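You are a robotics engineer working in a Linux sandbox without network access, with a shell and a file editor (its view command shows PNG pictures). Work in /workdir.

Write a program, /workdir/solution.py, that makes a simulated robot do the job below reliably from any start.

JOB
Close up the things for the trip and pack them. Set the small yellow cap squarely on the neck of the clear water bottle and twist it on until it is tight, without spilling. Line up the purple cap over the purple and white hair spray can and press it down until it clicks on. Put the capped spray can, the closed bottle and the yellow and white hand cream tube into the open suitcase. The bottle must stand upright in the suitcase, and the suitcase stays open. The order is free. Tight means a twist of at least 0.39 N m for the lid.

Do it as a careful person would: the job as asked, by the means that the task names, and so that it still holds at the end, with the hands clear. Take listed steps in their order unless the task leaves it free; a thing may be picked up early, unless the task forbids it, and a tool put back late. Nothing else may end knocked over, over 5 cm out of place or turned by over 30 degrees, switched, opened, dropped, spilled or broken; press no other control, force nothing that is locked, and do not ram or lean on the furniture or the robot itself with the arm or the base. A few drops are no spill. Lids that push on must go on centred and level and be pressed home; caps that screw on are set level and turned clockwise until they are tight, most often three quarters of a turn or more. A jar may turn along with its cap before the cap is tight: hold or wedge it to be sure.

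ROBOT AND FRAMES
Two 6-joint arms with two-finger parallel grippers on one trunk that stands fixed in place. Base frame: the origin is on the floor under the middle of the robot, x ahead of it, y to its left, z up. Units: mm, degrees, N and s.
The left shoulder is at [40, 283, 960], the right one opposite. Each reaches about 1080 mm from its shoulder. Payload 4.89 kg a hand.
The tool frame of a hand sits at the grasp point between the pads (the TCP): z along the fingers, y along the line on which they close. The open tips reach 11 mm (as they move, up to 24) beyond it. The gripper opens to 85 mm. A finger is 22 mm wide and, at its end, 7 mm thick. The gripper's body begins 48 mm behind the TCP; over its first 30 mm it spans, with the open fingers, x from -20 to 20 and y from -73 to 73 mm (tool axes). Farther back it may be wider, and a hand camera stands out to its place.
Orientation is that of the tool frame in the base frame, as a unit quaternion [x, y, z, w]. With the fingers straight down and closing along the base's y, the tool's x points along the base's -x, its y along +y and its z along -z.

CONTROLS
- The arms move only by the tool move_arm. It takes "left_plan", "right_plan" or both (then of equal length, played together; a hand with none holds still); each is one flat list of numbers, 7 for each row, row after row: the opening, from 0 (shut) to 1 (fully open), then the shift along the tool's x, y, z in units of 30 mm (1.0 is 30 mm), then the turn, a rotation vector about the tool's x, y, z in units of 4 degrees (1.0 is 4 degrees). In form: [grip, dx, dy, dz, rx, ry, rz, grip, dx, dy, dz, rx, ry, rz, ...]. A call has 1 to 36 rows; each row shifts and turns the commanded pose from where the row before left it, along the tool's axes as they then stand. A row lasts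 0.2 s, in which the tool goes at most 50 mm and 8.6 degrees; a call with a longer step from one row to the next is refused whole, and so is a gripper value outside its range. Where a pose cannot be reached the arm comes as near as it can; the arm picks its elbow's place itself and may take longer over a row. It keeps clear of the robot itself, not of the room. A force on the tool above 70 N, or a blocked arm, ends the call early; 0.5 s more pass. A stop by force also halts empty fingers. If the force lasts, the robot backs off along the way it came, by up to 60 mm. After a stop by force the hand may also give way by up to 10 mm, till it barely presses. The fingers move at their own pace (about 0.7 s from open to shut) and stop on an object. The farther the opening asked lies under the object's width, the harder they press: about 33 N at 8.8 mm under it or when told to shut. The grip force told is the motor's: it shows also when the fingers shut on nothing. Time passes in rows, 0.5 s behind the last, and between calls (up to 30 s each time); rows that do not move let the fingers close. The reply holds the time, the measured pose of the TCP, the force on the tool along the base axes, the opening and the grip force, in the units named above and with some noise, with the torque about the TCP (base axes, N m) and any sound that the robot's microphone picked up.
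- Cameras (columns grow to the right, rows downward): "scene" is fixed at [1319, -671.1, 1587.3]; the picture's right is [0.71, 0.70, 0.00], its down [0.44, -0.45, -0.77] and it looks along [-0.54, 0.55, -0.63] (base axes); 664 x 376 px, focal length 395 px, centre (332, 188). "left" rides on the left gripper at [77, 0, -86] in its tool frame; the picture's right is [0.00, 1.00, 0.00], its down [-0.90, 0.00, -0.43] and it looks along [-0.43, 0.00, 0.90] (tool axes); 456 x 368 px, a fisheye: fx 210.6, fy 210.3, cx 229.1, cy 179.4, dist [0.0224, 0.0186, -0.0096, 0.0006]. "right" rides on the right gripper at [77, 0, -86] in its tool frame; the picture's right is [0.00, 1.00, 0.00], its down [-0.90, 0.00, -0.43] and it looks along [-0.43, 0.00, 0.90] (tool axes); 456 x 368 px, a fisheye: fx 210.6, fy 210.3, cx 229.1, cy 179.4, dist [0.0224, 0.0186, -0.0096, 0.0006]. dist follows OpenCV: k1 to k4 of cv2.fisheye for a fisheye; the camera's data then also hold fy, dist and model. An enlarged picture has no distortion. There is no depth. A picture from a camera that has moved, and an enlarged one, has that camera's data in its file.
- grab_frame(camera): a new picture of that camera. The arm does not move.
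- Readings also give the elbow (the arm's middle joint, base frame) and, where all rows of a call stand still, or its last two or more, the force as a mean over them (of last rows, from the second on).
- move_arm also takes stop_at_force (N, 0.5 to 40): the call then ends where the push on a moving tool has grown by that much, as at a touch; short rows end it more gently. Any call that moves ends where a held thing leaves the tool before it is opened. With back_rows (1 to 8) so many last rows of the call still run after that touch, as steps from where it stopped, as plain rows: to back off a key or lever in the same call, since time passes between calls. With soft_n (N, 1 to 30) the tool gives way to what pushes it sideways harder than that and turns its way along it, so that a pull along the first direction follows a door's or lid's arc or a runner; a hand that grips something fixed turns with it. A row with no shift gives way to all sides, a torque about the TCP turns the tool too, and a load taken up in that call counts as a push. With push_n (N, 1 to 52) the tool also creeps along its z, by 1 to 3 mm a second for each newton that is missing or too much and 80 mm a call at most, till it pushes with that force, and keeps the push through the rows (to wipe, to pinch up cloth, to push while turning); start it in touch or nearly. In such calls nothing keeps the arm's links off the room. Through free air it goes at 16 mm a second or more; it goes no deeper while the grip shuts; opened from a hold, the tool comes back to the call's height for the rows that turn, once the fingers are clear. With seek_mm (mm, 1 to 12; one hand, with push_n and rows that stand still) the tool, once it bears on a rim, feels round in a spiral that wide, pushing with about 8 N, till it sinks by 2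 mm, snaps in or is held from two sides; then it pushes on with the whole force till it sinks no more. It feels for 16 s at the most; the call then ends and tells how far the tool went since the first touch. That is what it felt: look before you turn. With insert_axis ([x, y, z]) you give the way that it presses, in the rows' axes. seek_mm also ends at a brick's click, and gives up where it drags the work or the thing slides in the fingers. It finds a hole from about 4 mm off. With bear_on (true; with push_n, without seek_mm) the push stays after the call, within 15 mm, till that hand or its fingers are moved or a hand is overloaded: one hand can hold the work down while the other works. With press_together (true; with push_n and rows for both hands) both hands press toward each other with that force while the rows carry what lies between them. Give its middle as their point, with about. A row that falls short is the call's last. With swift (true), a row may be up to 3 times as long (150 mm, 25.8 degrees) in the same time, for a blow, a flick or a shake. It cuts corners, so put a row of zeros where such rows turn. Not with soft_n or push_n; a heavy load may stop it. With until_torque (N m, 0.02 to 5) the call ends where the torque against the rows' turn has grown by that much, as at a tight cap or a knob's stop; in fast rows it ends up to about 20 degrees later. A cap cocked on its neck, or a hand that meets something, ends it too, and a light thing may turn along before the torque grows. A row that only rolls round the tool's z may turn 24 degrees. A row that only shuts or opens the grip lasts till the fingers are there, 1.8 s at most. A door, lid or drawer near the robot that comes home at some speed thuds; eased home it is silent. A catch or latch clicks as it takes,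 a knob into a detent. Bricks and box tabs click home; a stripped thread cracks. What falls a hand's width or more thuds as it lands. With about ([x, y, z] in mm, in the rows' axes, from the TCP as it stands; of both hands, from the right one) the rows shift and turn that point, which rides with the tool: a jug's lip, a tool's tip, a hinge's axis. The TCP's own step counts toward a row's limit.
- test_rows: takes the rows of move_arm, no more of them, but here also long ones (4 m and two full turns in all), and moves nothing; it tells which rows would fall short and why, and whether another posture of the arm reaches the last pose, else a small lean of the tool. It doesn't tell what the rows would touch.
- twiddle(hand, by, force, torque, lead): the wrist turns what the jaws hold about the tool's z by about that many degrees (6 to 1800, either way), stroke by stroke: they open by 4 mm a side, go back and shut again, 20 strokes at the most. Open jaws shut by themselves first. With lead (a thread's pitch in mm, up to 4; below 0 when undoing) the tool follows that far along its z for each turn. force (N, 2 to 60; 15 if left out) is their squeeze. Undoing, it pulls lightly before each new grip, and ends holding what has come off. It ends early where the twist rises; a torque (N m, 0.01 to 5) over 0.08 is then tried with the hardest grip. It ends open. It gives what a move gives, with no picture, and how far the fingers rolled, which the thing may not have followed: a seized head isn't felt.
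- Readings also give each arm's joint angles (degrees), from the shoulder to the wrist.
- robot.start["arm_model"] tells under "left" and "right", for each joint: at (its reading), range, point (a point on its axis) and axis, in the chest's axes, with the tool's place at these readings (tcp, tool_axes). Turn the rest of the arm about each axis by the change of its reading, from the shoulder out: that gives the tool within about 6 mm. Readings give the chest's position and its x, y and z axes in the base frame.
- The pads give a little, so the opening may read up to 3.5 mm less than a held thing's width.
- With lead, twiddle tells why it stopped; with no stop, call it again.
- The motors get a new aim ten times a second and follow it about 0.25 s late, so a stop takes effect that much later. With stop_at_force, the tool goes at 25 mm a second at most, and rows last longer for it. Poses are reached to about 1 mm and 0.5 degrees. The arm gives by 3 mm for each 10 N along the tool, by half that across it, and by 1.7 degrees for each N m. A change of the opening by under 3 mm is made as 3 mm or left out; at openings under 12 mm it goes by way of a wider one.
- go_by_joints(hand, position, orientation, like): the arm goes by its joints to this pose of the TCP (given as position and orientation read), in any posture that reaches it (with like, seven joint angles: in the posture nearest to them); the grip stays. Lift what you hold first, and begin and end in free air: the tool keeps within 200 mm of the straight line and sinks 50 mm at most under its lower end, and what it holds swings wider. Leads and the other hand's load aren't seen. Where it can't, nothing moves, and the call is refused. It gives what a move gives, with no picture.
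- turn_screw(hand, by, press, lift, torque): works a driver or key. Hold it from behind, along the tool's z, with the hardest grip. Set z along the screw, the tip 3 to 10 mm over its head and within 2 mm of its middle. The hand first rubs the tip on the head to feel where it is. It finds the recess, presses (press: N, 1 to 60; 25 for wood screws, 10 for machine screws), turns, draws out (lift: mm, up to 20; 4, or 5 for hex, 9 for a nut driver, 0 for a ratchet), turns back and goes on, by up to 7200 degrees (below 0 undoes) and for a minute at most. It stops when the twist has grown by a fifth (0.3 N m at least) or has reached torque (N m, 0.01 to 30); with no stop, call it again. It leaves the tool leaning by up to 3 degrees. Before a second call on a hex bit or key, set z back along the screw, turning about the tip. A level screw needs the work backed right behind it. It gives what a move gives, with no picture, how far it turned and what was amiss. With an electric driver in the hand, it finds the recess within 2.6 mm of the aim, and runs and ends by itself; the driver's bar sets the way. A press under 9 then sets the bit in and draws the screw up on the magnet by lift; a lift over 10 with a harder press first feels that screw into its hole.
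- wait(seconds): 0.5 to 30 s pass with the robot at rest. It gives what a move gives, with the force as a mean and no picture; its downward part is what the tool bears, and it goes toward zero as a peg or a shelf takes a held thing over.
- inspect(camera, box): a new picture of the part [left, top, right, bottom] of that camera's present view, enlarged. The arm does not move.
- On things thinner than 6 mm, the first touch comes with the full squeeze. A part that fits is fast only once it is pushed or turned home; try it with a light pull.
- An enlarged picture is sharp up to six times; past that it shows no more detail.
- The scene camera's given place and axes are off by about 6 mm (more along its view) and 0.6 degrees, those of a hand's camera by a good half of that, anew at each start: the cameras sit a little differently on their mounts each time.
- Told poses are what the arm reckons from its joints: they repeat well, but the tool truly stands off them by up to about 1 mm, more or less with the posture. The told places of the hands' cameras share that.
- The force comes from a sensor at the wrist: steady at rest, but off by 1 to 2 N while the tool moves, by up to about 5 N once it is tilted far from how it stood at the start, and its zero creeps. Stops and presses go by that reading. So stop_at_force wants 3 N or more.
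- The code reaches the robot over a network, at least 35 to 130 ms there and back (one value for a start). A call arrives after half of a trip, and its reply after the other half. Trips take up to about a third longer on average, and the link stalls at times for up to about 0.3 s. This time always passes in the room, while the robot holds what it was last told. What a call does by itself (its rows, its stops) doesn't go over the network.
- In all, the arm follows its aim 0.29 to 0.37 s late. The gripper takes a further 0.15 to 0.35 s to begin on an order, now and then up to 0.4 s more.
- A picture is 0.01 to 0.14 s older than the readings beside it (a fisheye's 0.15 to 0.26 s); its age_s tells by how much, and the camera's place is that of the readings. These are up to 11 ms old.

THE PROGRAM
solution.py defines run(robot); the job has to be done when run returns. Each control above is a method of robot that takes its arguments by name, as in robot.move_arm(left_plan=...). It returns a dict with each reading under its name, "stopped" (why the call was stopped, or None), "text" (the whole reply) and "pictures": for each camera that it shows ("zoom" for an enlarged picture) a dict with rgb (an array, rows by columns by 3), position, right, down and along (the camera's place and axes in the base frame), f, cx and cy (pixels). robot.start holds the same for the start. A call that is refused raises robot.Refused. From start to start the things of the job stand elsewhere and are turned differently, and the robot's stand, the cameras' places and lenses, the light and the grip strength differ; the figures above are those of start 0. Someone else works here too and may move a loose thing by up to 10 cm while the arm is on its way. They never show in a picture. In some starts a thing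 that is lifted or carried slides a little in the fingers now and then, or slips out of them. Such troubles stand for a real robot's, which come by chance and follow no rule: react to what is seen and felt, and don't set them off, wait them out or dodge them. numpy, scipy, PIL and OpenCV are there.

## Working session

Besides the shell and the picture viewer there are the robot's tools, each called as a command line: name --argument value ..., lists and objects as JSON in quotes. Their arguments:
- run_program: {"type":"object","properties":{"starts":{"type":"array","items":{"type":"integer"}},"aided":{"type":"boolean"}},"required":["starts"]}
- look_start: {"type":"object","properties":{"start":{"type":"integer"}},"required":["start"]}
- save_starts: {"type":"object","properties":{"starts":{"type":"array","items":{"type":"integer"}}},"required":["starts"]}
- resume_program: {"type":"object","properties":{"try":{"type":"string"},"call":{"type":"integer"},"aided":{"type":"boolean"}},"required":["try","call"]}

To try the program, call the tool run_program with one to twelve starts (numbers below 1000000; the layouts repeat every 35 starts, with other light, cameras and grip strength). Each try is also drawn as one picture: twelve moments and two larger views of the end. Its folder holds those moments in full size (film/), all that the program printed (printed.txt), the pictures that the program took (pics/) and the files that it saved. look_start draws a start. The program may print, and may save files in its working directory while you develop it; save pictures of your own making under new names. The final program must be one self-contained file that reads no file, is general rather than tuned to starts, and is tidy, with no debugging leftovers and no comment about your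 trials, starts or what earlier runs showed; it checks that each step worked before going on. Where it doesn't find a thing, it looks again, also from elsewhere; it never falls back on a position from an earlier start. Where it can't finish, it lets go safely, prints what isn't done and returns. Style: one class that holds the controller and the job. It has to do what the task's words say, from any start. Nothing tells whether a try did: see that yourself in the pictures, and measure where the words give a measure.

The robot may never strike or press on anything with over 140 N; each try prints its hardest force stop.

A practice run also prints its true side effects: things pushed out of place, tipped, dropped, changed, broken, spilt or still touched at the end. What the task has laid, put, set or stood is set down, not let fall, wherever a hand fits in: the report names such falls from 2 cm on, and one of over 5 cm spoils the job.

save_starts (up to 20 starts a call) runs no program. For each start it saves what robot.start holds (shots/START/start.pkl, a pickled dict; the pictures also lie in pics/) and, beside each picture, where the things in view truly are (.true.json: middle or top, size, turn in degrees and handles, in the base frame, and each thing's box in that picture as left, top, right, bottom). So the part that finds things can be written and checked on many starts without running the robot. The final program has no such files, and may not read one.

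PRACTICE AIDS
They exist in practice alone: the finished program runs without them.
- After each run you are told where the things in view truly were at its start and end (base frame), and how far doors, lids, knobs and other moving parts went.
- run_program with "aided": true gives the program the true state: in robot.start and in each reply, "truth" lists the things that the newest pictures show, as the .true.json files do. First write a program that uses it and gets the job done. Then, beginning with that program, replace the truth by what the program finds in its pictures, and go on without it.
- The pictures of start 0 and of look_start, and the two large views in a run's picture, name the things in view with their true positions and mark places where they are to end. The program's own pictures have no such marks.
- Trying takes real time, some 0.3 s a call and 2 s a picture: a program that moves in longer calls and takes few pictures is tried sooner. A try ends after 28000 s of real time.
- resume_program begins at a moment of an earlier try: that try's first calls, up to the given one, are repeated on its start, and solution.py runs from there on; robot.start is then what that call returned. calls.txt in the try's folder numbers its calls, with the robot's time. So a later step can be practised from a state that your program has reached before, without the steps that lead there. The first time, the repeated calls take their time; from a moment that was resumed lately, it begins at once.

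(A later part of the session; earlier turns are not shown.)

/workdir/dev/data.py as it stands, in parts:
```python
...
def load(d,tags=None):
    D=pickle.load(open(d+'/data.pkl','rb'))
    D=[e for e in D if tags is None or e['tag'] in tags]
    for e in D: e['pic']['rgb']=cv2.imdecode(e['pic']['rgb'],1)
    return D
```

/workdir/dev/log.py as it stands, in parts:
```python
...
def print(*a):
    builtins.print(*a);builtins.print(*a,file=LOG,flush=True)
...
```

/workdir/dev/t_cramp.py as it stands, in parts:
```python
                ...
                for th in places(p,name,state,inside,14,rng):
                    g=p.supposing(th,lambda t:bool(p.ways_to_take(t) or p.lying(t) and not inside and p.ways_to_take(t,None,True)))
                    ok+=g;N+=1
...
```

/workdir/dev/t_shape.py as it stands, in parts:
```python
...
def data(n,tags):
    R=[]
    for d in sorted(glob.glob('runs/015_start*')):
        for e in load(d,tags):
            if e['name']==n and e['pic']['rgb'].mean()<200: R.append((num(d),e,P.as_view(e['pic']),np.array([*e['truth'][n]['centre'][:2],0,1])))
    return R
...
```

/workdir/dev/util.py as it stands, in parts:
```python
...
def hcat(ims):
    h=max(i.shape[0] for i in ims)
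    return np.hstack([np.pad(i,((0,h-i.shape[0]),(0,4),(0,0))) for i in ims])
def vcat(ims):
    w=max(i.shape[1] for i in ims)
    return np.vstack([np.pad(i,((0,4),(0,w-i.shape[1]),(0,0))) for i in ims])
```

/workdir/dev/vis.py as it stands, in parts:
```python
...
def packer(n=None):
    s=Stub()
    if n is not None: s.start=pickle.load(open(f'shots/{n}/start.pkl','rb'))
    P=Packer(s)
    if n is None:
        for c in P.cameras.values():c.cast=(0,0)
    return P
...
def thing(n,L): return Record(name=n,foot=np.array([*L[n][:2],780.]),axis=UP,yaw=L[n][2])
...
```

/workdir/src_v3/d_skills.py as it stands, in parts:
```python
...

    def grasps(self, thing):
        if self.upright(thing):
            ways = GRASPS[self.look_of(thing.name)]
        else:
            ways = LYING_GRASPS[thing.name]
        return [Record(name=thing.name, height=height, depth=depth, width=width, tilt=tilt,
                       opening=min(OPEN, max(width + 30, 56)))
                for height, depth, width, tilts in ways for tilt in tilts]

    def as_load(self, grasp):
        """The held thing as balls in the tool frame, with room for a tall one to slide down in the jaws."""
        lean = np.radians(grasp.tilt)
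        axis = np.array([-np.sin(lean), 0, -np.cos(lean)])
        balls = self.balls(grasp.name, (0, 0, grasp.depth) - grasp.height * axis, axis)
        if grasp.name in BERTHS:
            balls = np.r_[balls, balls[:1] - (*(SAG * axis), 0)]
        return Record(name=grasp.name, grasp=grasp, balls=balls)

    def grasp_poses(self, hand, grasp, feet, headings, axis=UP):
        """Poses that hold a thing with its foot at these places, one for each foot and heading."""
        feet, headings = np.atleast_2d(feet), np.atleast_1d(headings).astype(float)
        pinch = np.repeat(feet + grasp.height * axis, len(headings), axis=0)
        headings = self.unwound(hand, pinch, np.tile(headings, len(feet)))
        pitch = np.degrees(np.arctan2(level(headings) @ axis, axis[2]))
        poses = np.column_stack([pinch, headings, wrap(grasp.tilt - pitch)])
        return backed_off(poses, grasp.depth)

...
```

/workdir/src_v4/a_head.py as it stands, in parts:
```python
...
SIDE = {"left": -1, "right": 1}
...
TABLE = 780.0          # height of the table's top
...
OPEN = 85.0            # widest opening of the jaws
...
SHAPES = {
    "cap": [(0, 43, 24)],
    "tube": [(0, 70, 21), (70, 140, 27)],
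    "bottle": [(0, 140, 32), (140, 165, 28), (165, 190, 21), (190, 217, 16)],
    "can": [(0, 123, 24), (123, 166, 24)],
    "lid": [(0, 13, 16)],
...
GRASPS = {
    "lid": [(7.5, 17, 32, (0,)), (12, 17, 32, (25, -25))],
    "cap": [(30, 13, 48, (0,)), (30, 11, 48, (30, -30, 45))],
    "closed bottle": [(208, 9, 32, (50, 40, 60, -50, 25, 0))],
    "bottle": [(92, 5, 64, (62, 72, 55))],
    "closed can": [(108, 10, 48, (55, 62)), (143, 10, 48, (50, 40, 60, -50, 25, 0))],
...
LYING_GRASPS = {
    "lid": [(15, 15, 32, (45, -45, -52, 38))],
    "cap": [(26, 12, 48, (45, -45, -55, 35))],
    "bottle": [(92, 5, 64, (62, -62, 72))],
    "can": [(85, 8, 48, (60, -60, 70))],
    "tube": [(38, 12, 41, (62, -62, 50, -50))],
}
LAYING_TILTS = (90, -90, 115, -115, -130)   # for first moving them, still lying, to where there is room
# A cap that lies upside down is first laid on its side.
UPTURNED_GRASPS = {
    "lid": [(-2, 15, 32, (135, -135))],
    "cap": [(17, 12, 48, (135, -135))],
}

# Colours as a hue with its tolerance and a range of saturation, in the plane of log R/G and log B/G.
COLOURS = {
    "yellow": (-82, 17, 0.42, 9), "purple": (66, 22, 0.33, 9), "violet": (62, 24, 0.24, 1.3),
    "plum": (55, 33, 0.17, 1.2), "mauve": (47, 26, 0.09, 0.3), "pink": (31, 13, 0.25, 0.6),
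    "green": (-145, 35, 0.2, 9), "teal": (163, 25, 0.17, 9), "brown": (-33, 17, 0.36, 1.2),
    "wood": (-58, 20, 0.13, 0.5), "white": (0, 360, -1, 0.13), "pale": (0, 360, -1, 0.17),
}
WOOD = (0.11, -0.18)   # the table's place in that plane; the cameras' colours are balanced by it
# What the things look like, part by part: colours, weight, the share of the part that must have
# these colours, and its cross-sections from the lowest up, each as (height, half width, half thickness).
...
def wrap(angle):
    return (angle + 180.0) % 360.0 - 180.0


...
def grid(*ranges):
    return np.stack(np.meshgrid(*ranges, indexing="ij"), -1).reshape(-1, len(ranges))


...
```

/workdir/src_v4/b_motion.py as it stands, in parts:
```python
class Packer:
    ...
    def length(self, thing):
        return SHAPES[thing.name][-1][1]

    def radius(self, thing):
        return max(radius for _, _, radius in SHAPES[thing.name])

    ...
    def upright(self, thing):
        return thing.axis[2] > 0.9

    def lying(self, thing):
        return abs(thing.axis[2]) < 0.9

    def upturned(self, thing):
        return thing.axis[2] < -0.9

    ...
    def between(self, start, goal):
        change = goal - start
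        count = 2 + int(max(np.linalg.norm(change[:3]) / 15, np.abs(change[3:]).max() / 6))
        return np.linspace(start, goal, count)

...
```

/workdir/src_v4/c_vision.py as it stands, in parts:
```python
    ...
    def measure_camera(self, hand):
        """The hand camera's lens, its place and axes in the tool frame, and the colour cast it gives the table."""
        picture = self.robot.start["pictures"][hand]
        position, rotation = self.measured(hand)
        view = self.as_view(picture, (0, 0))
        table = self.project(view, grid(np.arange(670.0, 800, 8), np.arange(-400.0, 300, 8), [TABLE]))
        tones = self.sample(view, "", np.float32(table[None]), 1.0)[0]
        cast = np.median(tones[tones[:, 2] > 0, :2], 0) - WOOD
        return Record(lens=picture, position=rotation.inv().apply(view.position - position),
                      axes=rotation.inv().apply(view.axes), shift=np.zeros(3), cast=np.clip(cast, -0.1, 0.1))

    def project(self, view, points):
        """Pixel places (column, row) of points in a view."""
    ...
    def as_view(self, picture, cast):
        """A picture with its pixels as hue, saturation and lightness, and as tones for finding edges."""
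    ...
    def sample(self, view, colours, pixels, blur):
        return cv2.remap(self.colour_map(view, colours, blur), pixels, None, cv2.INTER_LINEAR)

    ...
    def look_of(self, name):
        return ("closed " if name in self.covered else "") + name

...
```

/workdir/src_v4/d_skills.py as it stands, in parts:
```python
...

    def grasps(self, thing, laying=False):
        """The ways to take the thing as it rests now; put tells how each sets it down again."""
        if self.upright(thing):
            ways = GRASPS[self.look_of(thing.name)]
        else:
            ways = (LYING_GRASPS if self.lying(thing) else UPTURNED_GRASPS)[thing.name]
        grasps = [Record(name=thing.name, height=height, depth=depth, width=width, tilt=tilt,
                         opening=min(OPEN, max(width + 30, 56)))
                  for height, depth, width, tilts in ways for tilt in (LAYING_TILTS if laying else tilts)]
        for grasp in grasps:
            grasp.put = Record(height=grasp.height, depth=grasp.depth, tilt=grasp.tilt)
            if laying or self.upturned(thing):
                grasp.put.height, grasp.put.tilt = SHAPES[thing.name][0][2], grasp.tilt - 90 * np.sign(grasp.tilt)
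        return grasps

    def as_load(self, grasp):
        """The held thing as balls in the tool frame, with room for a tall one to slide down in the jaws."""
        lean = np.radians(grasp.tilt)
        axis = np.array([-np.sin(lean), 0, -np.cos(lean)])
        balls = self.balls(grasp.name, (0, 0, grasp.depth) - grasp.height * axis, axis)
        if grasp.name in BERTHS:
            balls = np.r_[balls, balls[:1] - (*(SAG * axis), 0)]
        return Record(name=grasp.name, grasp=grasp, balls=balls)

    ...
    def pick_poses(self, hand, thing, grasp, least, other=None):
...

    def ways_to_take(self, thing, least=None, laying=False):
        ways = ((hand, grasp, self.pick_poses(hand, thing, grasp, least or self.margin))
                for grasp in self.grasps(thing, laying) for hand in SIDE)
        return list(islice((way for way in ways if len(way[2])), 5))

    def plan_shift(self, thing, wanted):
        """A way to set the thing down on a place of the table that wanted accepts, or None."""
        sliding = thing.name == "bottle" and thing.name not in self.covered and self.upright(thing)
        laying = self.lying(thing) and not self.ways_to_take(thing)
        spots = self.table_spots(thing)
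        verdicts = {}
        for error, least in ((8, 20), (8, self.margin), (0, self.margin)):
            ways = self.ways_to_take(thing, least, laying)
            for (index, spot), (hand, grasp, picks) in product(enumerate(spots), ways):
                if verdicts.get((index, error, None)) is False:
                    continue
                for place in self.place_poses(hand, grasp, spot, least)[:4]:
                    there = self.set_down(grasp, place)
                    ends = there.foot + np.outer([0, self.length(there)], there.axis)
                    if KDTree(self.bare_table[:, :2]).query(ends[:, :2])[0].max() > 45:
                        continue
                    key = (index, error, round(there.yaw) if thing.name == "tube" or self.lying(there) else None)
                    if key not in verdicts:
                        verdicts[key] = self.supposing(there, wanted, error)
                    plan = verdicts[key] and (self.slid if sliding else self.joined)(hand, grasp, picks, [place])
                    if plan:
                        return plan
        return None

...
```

```bash
cd /workdir && cat dev/sn.py; grep -n "" runs/028_start250/log.txt | grep -B3 "not where it was" | grep inspect | cut -c1-90; grep -n "" runs/028_start250/log.txt | sed -n '/put the cap on the can/,/pack the can/p' | cut -c1-230 | sed -n '10,40p'; grep -v "^    #" runs/028_start250/log.txt | head -18 | cut -c1-140
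```

```text
# show pictures of a log-build run by call number: sn.py DIR n,n,.. cols scale
import sys,pickle,cv2,numpy as np
sys.path.insert(0,'dev');from util import hcat,vcat
ims=[];cols=int(sys.argv[1]);sc=float(sys.argv[2])
for a in sys.argv[3:]:
    d,ns=a.split(':');D=pickle.load(open('runs/'+d+'/data.pkl','rb'));ns=eval('np.r_[%s]'%ns.replace('-',':'))
    for e in D:
        if e['n'] in ns:
            im=cv2.resize(cv2.imdecode(e['pic']['rgb'],1)[::-1,::-1,::-1].copy(),None,fx=sc,fy=sc,interpolation=cv2.INTER_AREA)
            cv2.putText(im,f"#{e['n']} {e['hand'][0]}",(2,12),0,0.45,(0,0,255));ims.append(im)
cv2.imwrite('view/a.png',vcat([hcat(ims[i:i+cols]) for i in range(0,len(ims),cols)]))
98:    #67 inspect {'camera': 'right', 'box': [169, 65, 274, 272]}
118:    #78 inspect {'camera': 'right', 'box': [170, 63, 278, 271]}
280:    #196 inspect {'camera': 'right', 'box': [184, 59, 273, 199]}
298:    #207 inspect {'camera': 'right', 'box': [184, 58, 268, 198]}
355:    #249 515.4 l n=16  p=[761.8, 33.2, 962.2] F=[-1.2, -0.3, 0.0] Tz=0.0 w=78.3 g=0.1 q7=-4.8 
356:    #250 inspect {'camera': 'left', 'box': [190, 113, 264, 188]}
357:  find cap v1 s=0.70 at [761.  31. 802.] yaw 0 moved 0.2 
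358:    #251 518.7 l n=3 {'stop_at_force': 15} p=[761.9, 34.3, 902.9] F=[-0.2, 0.5, 0.0] Tz=-0.01 w=78.3 g=0.0 q7=-4.9 
359:    #252 inspect {'camera': 'left', 'box': [179, 121, 274, 217]}
360:  find cap v1 s=0.70 at [761.  31. 802.] yaw 0 moved 0.3 
361:  find cap v2 s=0.70 at [761.  31. 802.] yaw 0 moved 0.1 
362:    #253 522.9 l n=8 {'stop_at_force': 15} p=[760.8, 30.7, 823.5] F=[-1.1, -0.1, 0.0] Tz=0.01 w=78.3 g=0.1 q7=-4.6 
363:    #254 525.2 l n=1  p=[760.9, 30.8, 823.6] F=[-1.1, 0.1, 0.2] Tz=-0.01 w=44.8 g=38.4 q7=-4.6 
364:    #255 527.3 l n=7  p=[760.7, 30.9, 867.0] F=[-0.8, 1.0, -1.2] Tz=-0.02 w=44.8 g=38.6 q7=-4.6 
365:    #256 532.5 l n=22  p=[893.2, 221.9, 1027.5] F=[-1.4, 0.2, -0.8] Tz=-0.01 w=44.8 g=37.9 q7=0.2 
366:    #257 inspect {'camera': 'left', 'box': [190, 104, 266, 180]}
367:  locate top of can s=0.39 [864.41 219.47   0.     1.  ] 
368:    #258 534.5 l n=6  p=[864.8, 219.4, 1001.3] F=[0.4, 0.5, -0.6] Tz=-0.02 w=44.8 g=37.5 q7=0.4 
369:    #259 535.6 l n=2  p=[864.5, 219.1, 987.0] F=[-0.9, 0.7, 0.1] Tz=-0.01 w=44.8 g=37.5 q7=0.4 
370:    #260 539.3 l n=16 {'stop_at_force': 5} p=[864.7, 219.2, 947.1] F=[-0.9, -0.2, 0.7] Tz=-0.01 w=47.5 g=41.8 q7=0.4 ['touch']
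371:    #261 540.9 l n=1  p=[864.7, 219.2, 947.1] F=[-0.6, 0.1, -0.7] Tz=-0.01 w=78.3 g=0.1 q7=0.4 
372:    #262 542.8 l n=6  p=[863.9, 219.1, 1026.5] F=[-1.2, 0.2, -0.4] Tz=-0.03 w=78.3 g=0.1 q7=0.4 
373:    #263 543.9 l n=2  p=[893.1, 221.9, 1026.8] F=[-1.5, -0.1, 0.2] Tz=-0.02 w=78.3 g=0.1 q7=0.2 
374:    #264 inspect {'camera': 'left', 'box': [168, 86, 277, 194]}
375:  find can v1 s=0.54 at [864. 219. 863.] yaw 90 moved 0.1 
376:    #265 545.8 l n=1  p=[893.4, 222.0, 1026.6] F=[-0.8, 0.6, 0.0] Tz=-0.02 w=14.9 g=0.1 q7=0.2 
377:    #266 548.0 l n=7  p=[864.7, 219.8, 979.5] F=[-1.0, 0.2, 0.0] Tz=-0.02 w=14.9 g=0.0 q7=0.3 
378:    #267 550.0 l n=8 {'stop_at_force': 4.0} p=[864.8, 220.0, 971.0] F=[-0.7, -0.4, 0.9] Tz=-0.01 w=14.9 g=0.0 q7=0.3 ['touch']
379:    #268 552.0 l n=6 {'push_n': 20} p=[865.0, 219.5, 970.3] F=[-1.7, -0.3, 20.8] Tz=-0.01 w=14.9 g=0.2 q7=0.3 
380:    #269 555.0 l n=6 {'push_n': 32} p=[864.5, 220.0, 967.2] F=[-3.8, 0.6, 29.2] Tz=-0.02 w=16.7 g=5.2 q7=0.4 ['heard: snap']
381:    #270 556.3 l n=4  p=[864.6, 219.9, 999.7] F=[0.2, 0.4, -0.4] Tz=-0.02 w=14.0 g=0.0 q7=0.4 ['stopped in row 4 (left hand): the held thing left the tool']
382:could not put the cap on the can: the left arm stopped: stopped in row 4 (left hand): the held thing left the tool; the commanded pose is now the measured one
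383:    #271 wait {'seconds': 1.5}
384:    #272 562.1 l n=15  p=[490.2, 399.5, 1200.2] F=[0.8, 0.6, 0.4] Tz=-0.06 w=14.0 g=0.0 q7=-46.6 
385:    #273 inspect {'camera': 'left', 'box': [31, 112, 191, 229]}
  case [1113.6 -203.1  780. ] 1.2 bare 0 shift [array([0., 0., 0.]), array([0., 0., 0.])]
  find cap v12 s=0.31 at [761.  35. 802.] yaw 0 moved -1.0 
  find tube v12 s=0.18 at [677. 326. 850.] yaw 24 moved -1.0 
  find bottle v12 s=0.22 at [739. -49. 888.] yaw 0 moved -1.0 
  locate iron s=0.20 [1.19821e+03 1.64410e+02 5.50000e-01 1.00000e+00] 
  locate wash bag s=0.25 [ 806.35 -483.79   92.46    1.  ] 
  locate mister s=0.22 [ 1.02454e+03 -5.95860e+02  2.92610e+02  1.00000e+00] 
  find can v12 s=0.23 at [721. 113. 863.] yaw 0 moved -1.0 
  find lid v12 s=0.43 at [680. 324. 786.] yaw 0 moved -1.0 
  find tube v12 s=0.03 at [1046.   53.  850.] yaw -1 moved -1.0 
  find tube v12 LYING s=0.08 at [725. 305. 801.] yaw -22 moved -1.0 
  find tube v4 s=0.08 at [ 926. -102.  850.] yaw 71 moved -1.0 
  find tube v4 LYING s=0.08 at [ 944. -107.  801.] yaw 346 moved -1.0 
  find tube v4 s=0.05 at [ 944. -431.  850.] yaw 54 moved -1.0 
  find tube v4 LYING s=0.08 at [ 982. -466.  801.] yaw 317 moved -1.0 
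  find tube v4 s=0.10 at [671. 319. 850.] yaw 76 moved -1.0 
  find tube v4 LYING s=0.05 at [650. 268. 801.] yaw 246 moved -1.0 
  find tube v4 s=0.17 at [676. 322. 850.] yaw 71 moved 5.4 
```

```bash
cd /workdir && python3 dev/sn.py 4 0.62 028_start250:3,5,7,67,78,196,207,252; grep -v "^    #" runs/028_start250/log.txt | sed -n '19,34p;50,75p' | cut -c1-120
```

```text
  find tube v4 LYING s=0.18 at [670. 258. 801.] yaw 263 moved 23.9 
  find tube v4 s=0.27 at [677. 325. 850.] yaw 57 moved 3.7 
  find tube v4 LYING s=0.20 at [721. 289. 801.] yaw 318 moved 26.0 
  locate lid s=0.00 [697.75 322.4    0.     0.98] 
  locate lid s=0.00 [696.3  318.77   0.     0.9 ] 
  case [1107.6 -199.8  780. ] 1.2 bare 78 shift [array([0., 0., 0.]), array([0., 0., 0.])]
  find cap v12 s=0.38 at [761.  35. 802.] yaw 0 moved 0.2 
  find bottle v12 s=0.21 at [739. -49. 888.] yaw 0 moved 0.0 
  find can v12 s=0.22 at [721. 113. 863.] yaw 0 moved 0.0 
  find lid v12 s=0.16 at [682. 327. 786.] yaw 0 moved 3.4 
  find tube v12 s=0.19 at [677. 325. 850.] yaw 22 moved 0.1 
next: pack the tube
  plan right 104 40 [680. 319. 892. 112.  40.] [1015. -125.  898.    2.   40.]
  find tube v1 s=0.02 at [687. 324. 850.] yaw 6 moved 10.3 
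could not pack the tube: the tube is not where it was
  find cap v6 s=0.43 at [762.  36. 802.] yaw 0 moved 1.5 
  find tube v1 s=0.02 at [691. 330. 850.] yaw 19 moved 14.7 
  find cap v6 s=0.41 at [761.  36. 802.] yaw 0 moved 0.4 
  find bottle v6 s=0.22 at [741. -53. 888.] yaw 0 moved 0.1 
  find can v6 s=0.27 at [722. 112. 863.] yaw 0 moved 0.2 
  find lid v6 s=0.02 at [625. 435. 786.] yaw 0 moved 123.6 
  find tube v4 s=0.20 at [1016. -126.  856.] yaw 93 moved 7.1 
  find lid v12 s=0.35 at [ 748. -233.  786.] yaw 0 moved 561.5 
  find lid v12 LYING s=0.43 at [ 739. -222.  796.] yaw 153 moved 553.0 
  find lid v4 s=0.55 at [ 742. -227.  786.] yaw 0 moved 16.5 
  find lid v4 LYING s=0.56 at [ 738. -218.  796.] yaw 158 moved 4.6 
next: move the can to a better place
  plan left 98 55 [716. 118. 884. -48.  55.] [864. 220. 884.   0.  55.]
  find can v1 s=0.53 at [717. 110. 863.] yaw 0 moved 4.9 
  find can v1 s=0.51 at [717. 110. 863.] yaw 0 moved 0.3 
  find can v2 s=0.53 at [717. 110. 863.] yaw 0 moved 0.2 
  find cap v6 s=0.49 at [770.  26. 802.] yaw 0 moved 13.9 
  find bottle v6 s=0.23 at [738. -50. 888.] yaw 0 moved 4.0 
  find can v6 s=0.18 at [863. 226. 863.] yaw 90 moved 10.5 
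  find lid v6 s=0.36 at [ 747. -232.  786.] yaw 0 moved 7.7 
next: screw the lid on the bottle
  locate lid s=0.66 [ 734.83 -229.1     0.      1.  ] 
  locate lid s=0.73 [ 741.43 -228.56    0.      1.  ] 
  find lid v1 s=0.70 at [ 739. -229.  786.] yaw 0 moved 0.4 
  find lid v1 s=0.69 at [ 738. -229.  786.] yaw 0 moved 0.1 
  find lid v2 s=0.70 at [ 738. -229.  786.] yaw 0 moved 0.0 
  find bottle v1 s=0.49 at [735. -54. 888.] yaw 0 moved 5.1 
```

View /workdir/view/a.png

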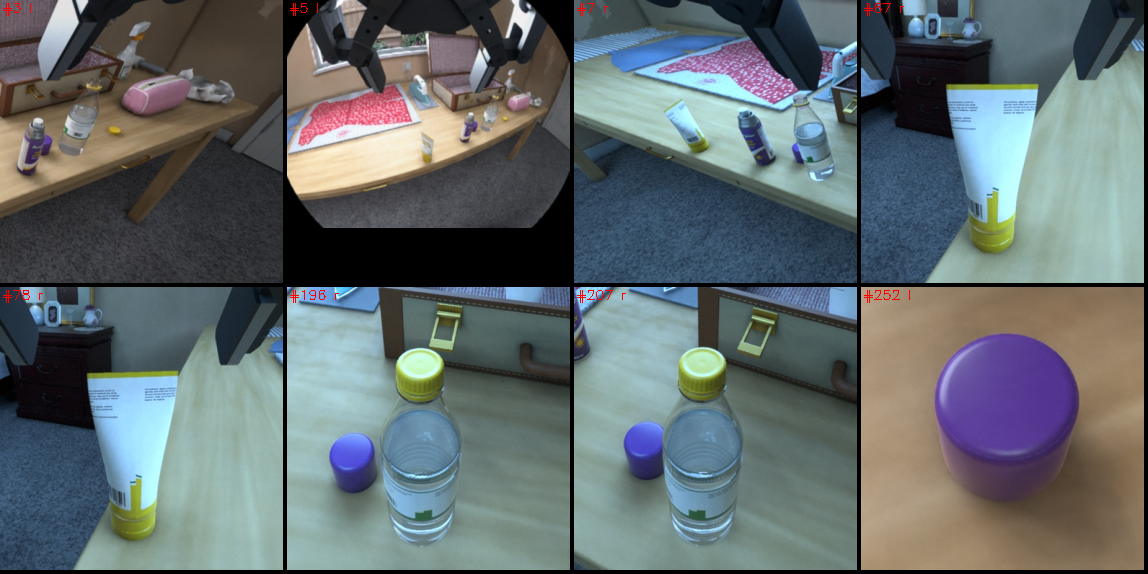

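```bash
cd /workdir && cat > dev/t_cast.py <<'EOF'
from vis import *
import glob,os
P=packer()
def tone(pic,rgb):
    q=dict(pic);q['rgb']=rgb;v=P.as_view(q,(0,0))
    pts=grid(np.arange(670.0, 800, 8), np.arange(-400.0, 300, 8), [TABLE])
    t=P.sample(v,"",np.float32(P.project(v,pts)[None]),1.0)[0];t=t[t[:,2]>0]
    return (np.median(t[:,:2],0)-WOOD,np.median(t[:,2])) if len(t)>100 else None
for d in sys.argv[1:]:
    D=pickle.load(open(f'runs/{d}/data.pkl','rb'))
    for h in SIDE:
        T=[(e['n'],'model' in e['pic'],tone(e['pic'],cv2.imdecode(e['pic']['rgb'],1))) for e in D if e['hand']==h and e['n']<40]
        print(d,h,np.round([e for e in D if e['hand']==h][0]['cast'],2),' '.join(f"{'W' if m else 'z'}{t[0][0]:.2f},{t[0][1]:.2f}" for n,m,t in T if t)[:90])
EOF
python3 dev/t_cast.py $(cd runs; ls -d 028* 027*); python3 - <<'EOF'
import sys;sys.path.insert(0,'dev')
exec(open('dev/t_cast.py').read().split("for d in")[0])
C=[]
for d in sorted(glob.glob('shots/*/start.pkl')):
    s=pickle.load(open(d,'rb'))
    for h in SIDE:
        t=tone(s['pictures'][h],s['pictures'][h]['rgb'])
        if t:C.append(t[0])
C=np.array(C);print(np.round(np.percentile(C,[0,2,10,50,90,98,100],axis=0).T,2))
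EOF
```

```text
027_start240 left [-0.    0.05] z0.01,-0.02 z0.01,-0.00 W-0.02,0.02 z0.02,-0.02 z0.00,0.03 W0.00,0.02 z0.02,0.02 z0.02,0.0
027_start240 right [0.   0.01] z0.01,-0.01 z0.01,-0.00 W0.00,0.02 z0.02,-0.03 z0.01,0.00 W0.00,0.01 z0.02,0.01 z0.03,-0.0
027_start241 left [ 0.02 -0.03] z0.04,-0.07 z0.04,-0.06 W0.03,-0.04 z0.05,-0.06 z0.03,-0.05 W0.03,-0.04 z0.05,-0.05 z0.06,
027_start241 right [-0.02 -0.  ] z-0.00,-0.02 z-0.01,-0.02 W-0.02,0.01 z0.01,-0.04 z-0.00,-0.03 W-0.01,-0.01 z0.00,-0.02 z0
027_start249 left [-0.02  0.01] z0.03,-0.04 z0.03,-0.03 W0.01,-0.02 z0.04,-0.07 z0.02,-0.02 W0.03,-0.02 z0.03,-0.04 z0.03,
027_start249 right [-0.03 -0.  ] z-0.02,-0.01 z-0.03,0.01 W-0.05,0.02 z-0.01,-0.04 z-0.02,0.00 W-0.03,0.01 W-0.03,0.03 z-0.
027_start284 left [0.02 0.01] z0.05,-0.03 z0.05,-0.03 W0.02,-0.01 z0.07,-0.05 z0.04,-0.01 W0.05,-0.02 z0.04,0.03 z0.02,0
027_start284 right [ 0.02 -0.02] z0.03,-0.03 z0.01,-0.01 W-0.00,-0.01 z0.04,-0.05 z0.02,-0.02 W0.02,-0.02 W0.03,-0.02 z0.03
028_start242 left [-0.   -0.02] z0.03,-0.06 z0.02,-0.06 W0.01,-0.03 z0.03,-0.06 z-0.00,-0.03 W0.00,-0.03
028_start242 right [ 0.08 -0.06] z0.09,-0.07 z0.09,-0.07 W0.08,-0.05 z0.11,-0.09 z0.09,-0.08 W0.08,-0.06 z0.08,-0.03 z0.05,
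028_start243 left [ 0.03 -0.07] z0.06,-0.10 z0.05,-0.09 W0.04,-0.06 z0.06,-0.09 z0.03,-0.06 W0.03,-0.07 z0.05,-0.06 z0.05,
028_start243 right [-0.06  0.  ] z-0.03,-0.01 z-0.04,0.00 W-0.05,0.02 z-0.02,-0.03 z-0.04,-0.01 W-0.04,0.01
028_start244 left [ 0.   -0.01] z0.03,-0.03 z0.02,-0.02 W0.01,-0.01 z0.03,-0.03 z0.00,0.00 W0.01,-0.01 W0.03,-0.02 W-0.01,
028_start244 right [ 0.08 -0.05] z0.09,-0.05 z0.09,-0.05 W0.08,-0.03 z0.11,-0.07 z0.09,-0.05 W0.09,-0.04 W0.10,-0.06 W0.11,
028_start245 left [-0.02  0.04] z0.02,-0.03 z0.02,-0.02 W-0.02,0.02 z0.02,-0.01 z0.02,-0.01 W-0.00,0.00 z0.03,-0.01 z0.03,
028_start245 right [-0.02  0.01] z0.01,-0.02 z0.00,-0.00 W-0.03,0.03 z0.01,-0.03 z0.01,-0.02 W-0.06,0.04 z0.02,-0.02 z0.03,
028_start246 left [ 0. -0.] z0.03,-0.05 z0.03,-0.04 W0.01,-0.03 z0.03,-0.05 z0.02,-0.03 W0.02,-0.03 z0.03,-0.05 W0.03,
028_start246 right [-0.02  0.  ] z-0.01,-0.00 z-0.01,-0.00 W-0.04,0.02 z-0.00,-0.02 z-0.01,-0.00 W-0.02,0.01 z-0.02,0.02 W-
028_start247 left [-0.01 -0.01] z0.01,-0.04 z0.01,-0.03 W-0.00,-0.02 z0.02,-0.05 z-0.00,-0.01 W-0.00,-0.02 z0.02,-0.02 z0.
028_start247 right [ 0.03 -0.03] z0.04,-0.05 z0.04,-0.04 W0.03,-0.02 z0.05,-0.07 z0.04,-0.05 W0.03,-0.04 z0.06,-0.05 z0.06,
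028_start248 left [-0.02 -0.05] z0.06,-0.09 z0.06,-0.08 W-0.02,-0.06 z0.06,-0.08 z0.06,-0.07 W0.03,-0.06 z0.07,-0.08 z0.07
028_start248 right [-0.03 -0.03] z0.02,-0.05 z0.02,-0.05 W-0.05,-0.00 z0.03,-0.07 z0.03,-0.06 W-0.03,-0.01 z0.04,-0.10 z0.0
028_start250 left [ 0.02 -0.02] z0.03,-0.05 z0.03,-0.04 W0.02,-0.02 z0.03,-0.05 z0.02,-0.01 W0.02,-0.02 W0.04,-0.07 z0.05,
028_start250 right [-0.1  0.1] z-0.29,0.16 z-0.29,0.17 W-0.31,0.18 z-0.28,0.14 z-0.29,0.16 W-0.30,0.17 z-0.27,0.11 W-0.28
028_start251 left [-0.01  0.04] z0.03,-0.00 z0.02,0.01 W0.01,0.03 z0.02,-0.00 z0.00,0.03 W0.01,0.02 z0.02,0.03 z0.03,0.01
028_start251 right [-0.01  0.02] z0.01,0.02 z0.00,0.03 W-0.02,0.05 z0.01,-0.00 z0.00,0.02 W-0.01,0.03 z0.01,0.02 z0.03,-0.0
028_start252 left [0.01 0.  ] z0.02,-0.04 z0.02,-0.04 W0.01,-0.01 z0.03,-0.04 z0.01,-0.02 W0.01,-0.01 z0.03,-0.02 z0.03,
028_start252 right [ 0.01 -0.  ] z0.02,-0.02 z0.01,-0.02 W0.01,-0.01 z0.03,-0.04 z0.02,-0.03 W0.02,-0.02 z0.02,-0.02 z0.04,
028_start253 left [-0.02  0.07] z0.05,-0.02 z0.05,-0.02 W0.01,0.01 z0.05,-0.02 z0.04,-0.00 W0.03,-0.00 z0.06,-0.00 z0.07,-
028_start253 right [-0.  0.] z0.03,-0.02 z0.03,-0.01 W-0.02,0.02 z0.04,-0.03 z0.03,-0.02 W-0.00,0.00 z0.04,0.00 z0.06,-
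028_start254 left [ 0.02 -0.02] z0.03,-0.04 z0.03,-0.04 W0.02,-0.03 z0.03,-0.04 z0.02,-0.02 W0.02,-0.02 W0.04,-0.03 W0.03,
028_start254 right [ 0.04 -0.03] z0.06,-0.05 z0.06,-0.05 W0.03,-0.02 z0.06,-0.07 z0.06,-0.06 W0.04,-0.04
[[-0.11 -0.07 -0.04 -0.    0.04  0.06  0.12]
 [-0.07 -0.05 -0.04 -0.    0.04  0.07  0.18]]
```

save_starts --starts '[1000,1001,1002,1003,1004,1005,1006,1007,1008,1009,1010,1011,1012,1013,1014,1015,1016,1017,1018,1019]'

```text
shots/1000: start.pkl, pics/000_scene.true.json, pics/000_right.true.json, pics/000_left.true.json
shots/1001: start.pkl, pics/000_scene.true.json, pics/000_right.true.json, pics/000_left.true.json
shots/1002: start.pkl, pics/000_scene.true.json, pics/000_right.true.json, pics/000_left.true.json
shots/1003: start.pkl, pics/000_scene.true.json, pics/000_right.true.json, pics/000_left.true.json
shots/1004: start.pkl, pics/000_scene.true.json, pics/000_right.true.json, pics/000_left.true.json
shots/1005: start.pkl, pics/000_scene.true.json, pics/000_right.true.json, pics/000_left.true.json
shots/1006: start.pkl, pics/000_scene.true.json, pics/000_right.true.json, pics/000_left.true.json
shots/1007: start.pkl, pics/000_scene.true.json, pics/000_right.true.json, pics/000_left.true.json
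shots/1008: start.pkl, pics/000_scene.true.json, pics/000_right.true.json, pics/000_left.true.json
shots/1009: start.pkl, pics/000_scene.true.json, pics/000_right.true.json, pics/000_left.true.json
shots/1010: start.pkl, pics/000_scene.true.json, pics/000_right.true.json, pics/000_left.true.json
shots/1011: start.pkl, pics/000_scene.true.json, pics/000_right.true.json, pics/000_left.true.json
shots/1012: start.pkl, pics/000_scene.true.json, pics/000_right.true.json, pics/000_left.true.json
shots/1013: start.pkl, pics/000_scene.true.json, pics/000_right.true.json, pics/000_left.true.json
shots/1014: start.pkl, pics/000_scene.true.json, pics/000_right.true.json, pics/000_left.true.json
shots/1015: start.pkl, pics/000_scene.true.json, pics/000_right.true.json, pics/000_left.true.json
shots/1016: start.pkl, pics/000_scene.true.json, pics/000_right.true.json, pics/000_left.true.json
shots/1017: start.pkl, pics/000_scene.true.json, pics/000_right.true.json, pics/000_left.true.json
shots/1018: start.pkl, pics/000_scene.true.json, pics/000_right.true.json, pics/000_left.true.json
shots/1019: start.pkl, pics/000_scene.true.json, pics/000_right.true.json, pics/000_left.true.json
```

save_starts --starts '[1020,1021,1022,1023,1024,1025,1026,1027,1028,1029,1030,1031,1032,1033,1034,1035,1036,1037,1038,1039]'

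```text
shots/1020: start.pkl, pics/000_scene.true.json, pics/000_right.true.json, pics/000_left.true.json
shots/1021: start.pkl, pics/000_scene.true.json, pics/000_right.true.json, pics/000_left.true.json
shots/1022: start.pkl, pics/000_scene.true.json, pics/000_right.true.json, pics/000_left.true.json
shots/1023: start.pkl, pics/000_scene.true.json, pics/000_right.true.json, pics/000_left.true.json
shots/1024: start.pkl, pics/000_scene.true.json, pics/000_right.true.json, pics/000_left.true.json
shots/1025: start.pkl, pics/000_scene.true.json, pics/000_right.true.json, pics/000_left.true.json
shots/1026: start.pkl, pics/000_scene.true.json, pics/000_right.true.json, pics/000_left.true.json
shots/1027: start.pkl, pics/000_scene.true.json, pics/000_right.true.json, pics/000_left.true.json
shots/1028: start.pkl, pics/000_scene.true.json, pics/000_right.true.json, pics/000_left.true.json
shots/1029: start.pkl, pics/000_scene.true.json, pics/000_right.true.json, pics/000_left.true.json
shots/1030: start.pkl, pics/000_scene.true.json, pics/000_right.true.json, pics/000_left.true.json
shots/1031: start.pkl, pics/000_scene.true.json, pics/000_right.true.json, pics/000_left.true.json
shots/1032: start.pkl, pics/000_scene.true.json, pics/000_right.true.json, pics/000_left.true.json
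shots/1033: start.pkl, pics/000_scene.true.json, pics/000_right.true.json, pics/000_left.true.json
shots/1034: start.pkl, pics/000_scene.true.json, pics/000_right.true.json, pics/000_left.true.json
shots/1035: start.pkl, pics/000_scene.true.json, pics/000_right.true.json, pics/000_left.true.json
shots/1036: start.pkl, pics/000_scene.true.json, pics/000_right.true.json, pics/000_left.true.json
shots/1037: start.pkl, pics/000_scene.true.json, pics/000_right.true.json, pics/000_left.true.json
shots/1038: start.pkl, pics/000_scene.true.json, pics/000_right.true.json, pics/000_left.true.json
shots/1039: start.pkl, pics/000_scene.true.json, pics/000_right.true.json, pics/000_left.true.json
```

save_starts --starts '[1040,1041,1042,1043,1044,1045,1046,1047,1048,1049,1050,1051,1052,1053,1054,1055,1056,1057,1058,1059]'

```text
shots/1040: start.pkl, pics/000_scene.true.json, pics/000_right.true.json, pics/000_left.true.json
shots/1041: start.pkl, pics/000_scene.true.json, pics/000_right.true.json, pics/000_left.true.json
shots/1042: start.pkl, pics/000_scene.true.json, pics/000_right.true.json, pics/000_left.true.json
shots/1043: start.pkl, pics/000_scene.true.json, pics/000_right.true.json, pics/000_left.true.json
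shots/1044: start.pkl, pics/000_scene.true.json, pics/000_right.true.json, pics/000_left.true.json
shots/1045: start.pkl, pics/000_scene.true.json, pics/000_right.true.json, pics/000_left.true.json
shots/1046: start.pkl, pics/000_scene.true.json, pics/000_right.true.json, pics/000_left.true.json
shots/1047: start.pkl, pics/000_scene.true.json, pics/000_right.true.json, pics/000_left.true.json
shots/1048: start.pkl, pics/000_scene.true.json, pics/000_right.true.json, pics/000_left.true.json
shots/1049: start.pkl, pics/000_scene.true.json, pics/000_right.true.json, pics/000_left.true.json
shots/1050: start.pkl, pics/000_scene.true.json, pics/000_right.true.json, pics/000_left.true.json
shots/1051: start.pkl, pics/000_scene.true.json, pics/000_right.true.json, pics/000_left.true.json
shots/1052: start.pkl, pics/000_scene.true.json, pics/000_right.true.json, pics/000_left.true.json
shots/1053: start.pkl, pics/000_scene.true.json, pics/000_right.true.json, pics/000_left.true.json
shots/1054: start.pkl, pics/000_scene.true.json, pics/000_right.true.json, pics/000_left.true.json
shots/1055: start.pkl, pics/000_scene.true.json, pics/000_right.true.json, pics/000_left.true.json
shots/1056: start.pkl, pics/000_scene.true.json, pics/000_right.true.json, pics/000_left.true.json
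shots/1057: start.pkl, pics/000_scene.true.json, pics/000_right.true.json, pics/000_left.true.json
shots/1058: start.pkl, pics/000_scene.true.json, pics/000_right.true.json, pics/000_left.true.json
shots/1059: start.pkl, pics/000_scene.true.json, pics/000_right.true.json, pics/000_left.true.json
```

```bash
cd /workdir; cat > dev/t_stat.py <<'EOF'
import sys;sys.path.insert(0,'dev')
exec(open('dev/t_cast.py').read().split("for d in")[0])
R=[];K=[]
for d in sorted(glob.glob('shots/*/start.pkl')):
    s=pickle.load(open(d,'rb'))
    for h in ['left','right']:
        rgb=s['pictures'][h]['rgb'];t=tone(s['pictures'][h],rgb);g=rgb[20:200,90:370].astype('f4').mean(-1)
        lap=np.abs(cv2.Laplacian(cv2.GaussianBlur(g,(0,0),.8),5)).mean()/g.mean();noise=np.median(np.abs(g-cv2.medianBlur(g,3)))
        R.append([*t[0],np.median(g),np.percentile(g,3),(g>250).mean(),lap*100,np.abs(g-cv2.medianBlur(g,3)).mean()]);K.append((d.split('/')[1],h))
R=np.array(R);med=np.median(R,0);mad=np.percentile(np.abs(R-med),85,axis=0)+.01
print(len(R),np.round(med,2),np.round(mad,2))
z=np.abs(R-med)/mad;o=np.argsort(-z.max(1))[:15];ims=[]
for i in o:
    print(K[i],np.round(R[i],2).tolist(),round(z[i].max(),1))
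    im=cv2.resize(pickle.load(open(f'shots/{K[i][0]}/start.pkl','rb'))['pictures'][K[i][1]]['rgb'][::-1,::-1,::-1].copy(),None,fx=.5,fy=.5,interpolation=cv2.INTER_AREA);cv2.putText(im,' '.join(K[i]),(2,12),0,.45,(0,0,255));ims.append(im)
cv2.imwrite('view/a.png',vcat([hcat(ims[i:i+5]) for i in range(0,15,5)]))
EOF
python3 dev/t_stat.py
```

```text
280 [ 0.   -0.   94.67 54.83  0.    2.78  1.58] [6.000e-02 5.000e-02 1.568e+01 1.051e+01 1.000e-02 9.500e-01 7.300e-01]
('17', 'right') [-0.11, 0.18, 254.33, 185.67, 0.86, 0.71, 0.99] 78.7
('1047', 'left') [0.03, -0.03, 191.0, 73.67, 0.0, 1.47, 0.97] 6.1
('44', 'left') [-0.06, 0.03, 109.33, 70.33, 0.06, 2.8, 2.29] 5.7
('22', 'left') [0.06, -0.06, 172.0, 66.0, 0.0, 1.54, 0.97] 4.9
('1056', 'left') [-0.04, 0.05, 103.33, 57.0, 0.03, 2.59, 1.54] 3.0
('1049', 'left') [0.02, -0.04, 117.33, 70.0, 0.03, 2.93, 2.15] 2.9
('1041', 'left') [0.14, -0.05, 88.0, 48.33, 0.0, 3.27, 1.83] 2.5
('68', 'right') [-0.04, 0.02, 127.0, 80.67, 0.01, 1.95, 1.11] 2.5
('61', 'right') [0.12, -0.06, 102.0, 62.33, 0.0, 3.33, 2.21] 2.2
('1031', 'right') [-0.09, 0.11, 111.33, 63.66, 0.01, 2.15, 1.12] 2.1
('50', 'left') [-0.02, -0.05, 127.0, 69.33, 0.01, 2.24, 1.98] 2.1
('40', 'left') [0.05, -0.0, 79.33, 43.67, 0.0, 4.68, 2.57] 2.0
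('43', 'left') [-0.08, -0.01, 111.33, 62.0, 0.0, 4.05, 3.04] 2.0
('31', 'right') [-0.04, 0.03, 120.0, 73.0, 0.01, 3.61, 3.02] 2.0
('1', 'right') [-0.04, 0.1, 111.67, 68.0, 0.02, 3.45, 2.58] 2.0
```

View /workdir/view/a.png

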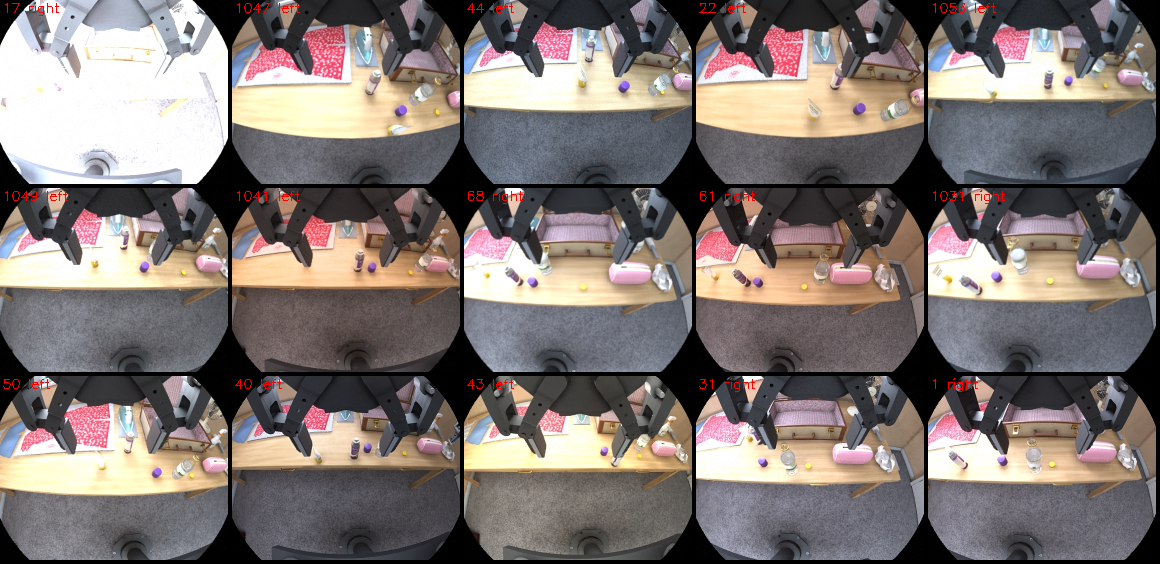

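```bash
cd /workdir && python3 - <<'EOF'
import sys;sys.path.insert(0,'dev');from sub import *
sub(C,"""shift=np.zeros(3), cast=np.clip(cast, -0.1, 0.1))""","""shift=np.zeros(3), cast=cast)""")
EOF
grep -n "cast=cast" src/c_vision.py; cat dev/t_replay.py | head -30; ls -d runs/0{14,15,19,20,21,22,23,24,27,28}_* | wc -l; for d in runs/0{14,15,19,20,21,22,23,24,27,28}_*; do grep -h "left the tool\|slipped out" $d/printed.txt | grep "could not" | cut -d: -f1 | sed "s|^|$(basename $d) |"; done | awk '{print $1,$4,$5,$6}' | uniq -c | tr '\n' ';'; grep -A3 "plan right 208" runs/028_start252/log.txt >/dev/null; sed -n '/pack the bottle/,$p' runs/028_start252/log.txt | grep "^    #" | cut -c1-130 | sed -n '7,13p'
```

```text
13:                      axes=rotation.inv().apply(view.axes), shift=np.zeros(3), cast=cast)
# rescore close views of log-build runs: t_replay.py DIR..  (known place = truth)
from vis import *
for d in sys.argv[1:]:
    D=pickle.load(open(d+'/data.pkl','rb'));out=[]
    for i,e in enumerate(D):
        if i<12 or 'model' in e['pic'] or i+1<len(D) and D[i+1]['n']==e['n']+1 or D[i-1]['n']==e['n']-1:continue
        e['pic']['rgb']=cv2.imdecode(e['pic']['rgb'],1);res=[]
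        for n0 in(None,num(d)):
            P=packer(n0);P.case=e['case'];P.things=e['things'];P.covered=e['covered'];e.pop('cast',0);V=views_of(P,[e])
            if not V:break
            v=V[0];n=max(P.things,key=lambda n:unit(P.middle(P.things[n])-v.position)@v.axes[2]);t=P.things[n]
            if n in('cap','lid') and e['tool'][0][2]>980 or n in('can','bottle') and abs(v.rotation.as_matrix()[2,2])>.995:
                n=min(('can','bottle'),key=lambda n:np.linalg.norm(P.things[n].foot[:2]-e['tool'][0][:2]));t=P.things[n]
                if np.linalg.norm(t.foot[:2]-e['tool'][0][:2])>40:break
                P.things={n:t};pl,s=P.locate(V,'top of '+n,P.around(t.foot,12,3),2.5);tag='top-'+n
            else:
                f=P.find(V,t,P.around(P.middle(t),108,12),8,P.upright(t));s=f.score;pl=P.middle(f);tag=n
            tr=e['truth'].get(n);res.append(f"{s:.2f}/{np.linalg.norm(pl[:2]-tr['centre'][:2]) if tr else -1:.0f}")
        else:
            if n not in('cap','lid'):out.append(f"{tag}{e['hand'][0]} "+'>'.join(res))
    print(d[5:],*out,sep=' | ',flush=True)
76
      1 014_start12 pack the tube;      1 014_start8 pack the can;      2 022_start12 pack the tube;      2 022_start12 move the tube;      1 022_start12 pack the tube;      1 022_start13 pack the tube;      1 024_start225 screw the lid;      1 024_start229 put the cap;      1 024_start235 move the tube;      1 027_start241 pack the can;      1 027_start249 move the lid;      1 028_start243 screw the lid;      2 028_start248 move the tube;      1 028_start250 put the cap;      1 028_start251 put the cap;      1 028_start254 pack the tube;    #161 358.4 r n=1  p=[640.7, -139.5, 994.0] F=[-2.3, -0.6, 0.2] Tz=0.11 w=31.2 g=33.0 q7=1.6 
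    #162 360.5 r n=7  p=[641.7, -140.4, 1022.9] F=[-2.3, -1.0, -4.5] Tz=0.1 w=31.2 g=33.1 q7=1.8 
    #163 368.5 r n=34  p=[1011.5, -334.3, 1030.1] F=[-1.7, -1.3, -3.8] Tz=0.21 w=31.2 g=32.5 q7=-2.6 
    #164 373.0 r n=23 {'stop_at_force': 4.0} p=[1010.3, -335.0, 1000.0] F=[-1.2, -1.4, -1.9] Tz=0.24 w=31.2 g=33.3 q7=-2.6 ['touch
    #165 374.5 r n=1  p=[1010.3, -335.0, 1000.1] F=[-1.6, -1.6, -0.1] Tz=0.25 w=62.1 g=0.0 q7=-2.6 
    #166 376.5 r n=6  p=[949.2, -334.5, 1051.5] F=[-1.2, -1.0, -0.2] Tz=0.18 w=62.1 g=0.1 q7=-3.2 
    #167 379.8 r n=13  p=[489.5, -399.5, 1198.1] F=[-0.5, -0.2, 0.0] Tz=0.03 w=62.1 g=0.0 q7=-46.6 
```

```bash
cd /workdir && python3 - <<'EOF'
import sys;sys.path.insert(0,'dev');from sub import *
between(A,"LAYING_TILTS =","# A cap that lies upside down","")
sub(A,"""    "cap": [(17, 12, 48, (135, -135))],
}
""","""    "cap": [(17, 12, 48, (135, -135))],
}
# Where none of these fits, a thing is first moved just as it rests, with the jaws barely open and at any tilt.
CRAMPED_GRASPS = {
    "lid": [(15, 15, 32)],
    "cap": [(26, 12, 48)],
    "bottle": [(92, 5, 64), (120, 5, 64), (60, 5, 64)],
    "can": [(85, 8, 48), (112, 8, 48), (45, 8, 48)],
    "tube": [(38, 12, 41), (14, 12, 39), (75, 12, 49)],
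}
CRAMPED_TILTS = np.array([0, 20, -20, 38, -38, 52, -52, -66])
""")
between(D,"    def grasps(self, thing, laying=False):","    def as_load(",'''    def grasps(self, thing):
        """The ways to take the thing as it rests now; put tells how each sets it down again."""
        if self.upright(thing):
            ways = GRASPS[self.look_of(thing.name)]
        else:
            ways = (LYING_GRASPS if self.lying(thing) else UPTURNED_GRASPS)[thing.name]
        grasps = [Record(name=thing.name, height=height, depth=depth, width=width, tilt=tilt,
                         opening=min(OPEN, max(width + 30, 56)), put=Record(height=height, depth=depth, tilt=tilt))
                  for height, depth, width, tilts in ways for tilt in tilts]
        for grasp in grasps if self.upturned(thing) else ():
            grasp.put.height, grasp.put.tilt = self.radius(thing), grasp.tilt - 90 * np.sign(grasp.tilt)
        return grasps

    def cramped_grasps(self, thing):
        """More ways to take the thing, each setting it down as it rests now."""
        grasps = []
        for (height, depth, width), tilt in product(CRAMPED_GRASPS[thing.name], CRAMPED_TILTS):
            put = Record(height=SHAPES[thing.name][0][2] if self.lying(thing) else height, depth=depth, tilt=tilt)
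            if self.upturned(thing):
                height = self.length(thing) - height
            grasps += [Record(name=thing.name, height=height, depth=depth, width=width, tilt=wrap(tilt + pitch),
                              opening=width + 14, put=put)
                       for pitch in ((90, -90) if self.lying(thing) else (180 * self.upturned(thing),))]
        return grasps

''')
between(D,"    def ways_to_take(","    def plan_shift(",'''    def ways_to_take(self, thing, least=None, cramped=False):
        ways = ((hand, grasp, self.pick_poses(hand, thing, grasp, least or self.margin))
                for grasp in (self.cramped_grasps if cramped else self.grasps)(thing) for hand in SIDE)
        return list(islice((way for way in ways if len(way[2])), 5))

''')
sub(D,"laying = self.lying(thing) and not self.ways_to_take(thing)","cramped = not self.ways_to_take(thing)")
sub(D,"self.ways_to_take(thing, least, laying)","self.ways_to_take(thing, least, cramped)")
EOF
sed -i 's/p.ways_to_take(t) or p.lying(t) and not inside and p.ways_to_take(t,None,True)/p.ways_to_take(t) or p.ways_to_take(t,None,True)/' dev/t_cramp.py; time python3 dev/t_cramp.py
```

```text
cap up table 40/42 [(-218, -130), (-204, 162)] case 18/42 
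cap down table 41/42 [(-211, -118)] case 14/42 
cap side table 39/42 [(-315, 385), (-220, -91), (-208, 130)] case 6/42 
lid up table 37/42 [(-240, 0), (-196, 185), (-213, 22), (-257, 577), (-153, 375)] case 8/42 
lid down table 39/42 [(-332, 550), (-207, -29), (-185, 182)] case 15/42 
tube up table 41/42 [(-92, 350)] case 22/42 
tube side table 41/42 [(-162, 296)] case 13/42 
can up table 42/42  case 32/42 
can side table 40/42 [(-224, -118), (-150, 289)] case 14/42 
bottle up table 42/42  case 34/42 
bottle side table 38/42 [(-103, 293), (-239, -86), (-174, 435), (-180, 290)] case 24/42 
real	2m48.496s
user	2m47.403s
sys	0m0.127s
```

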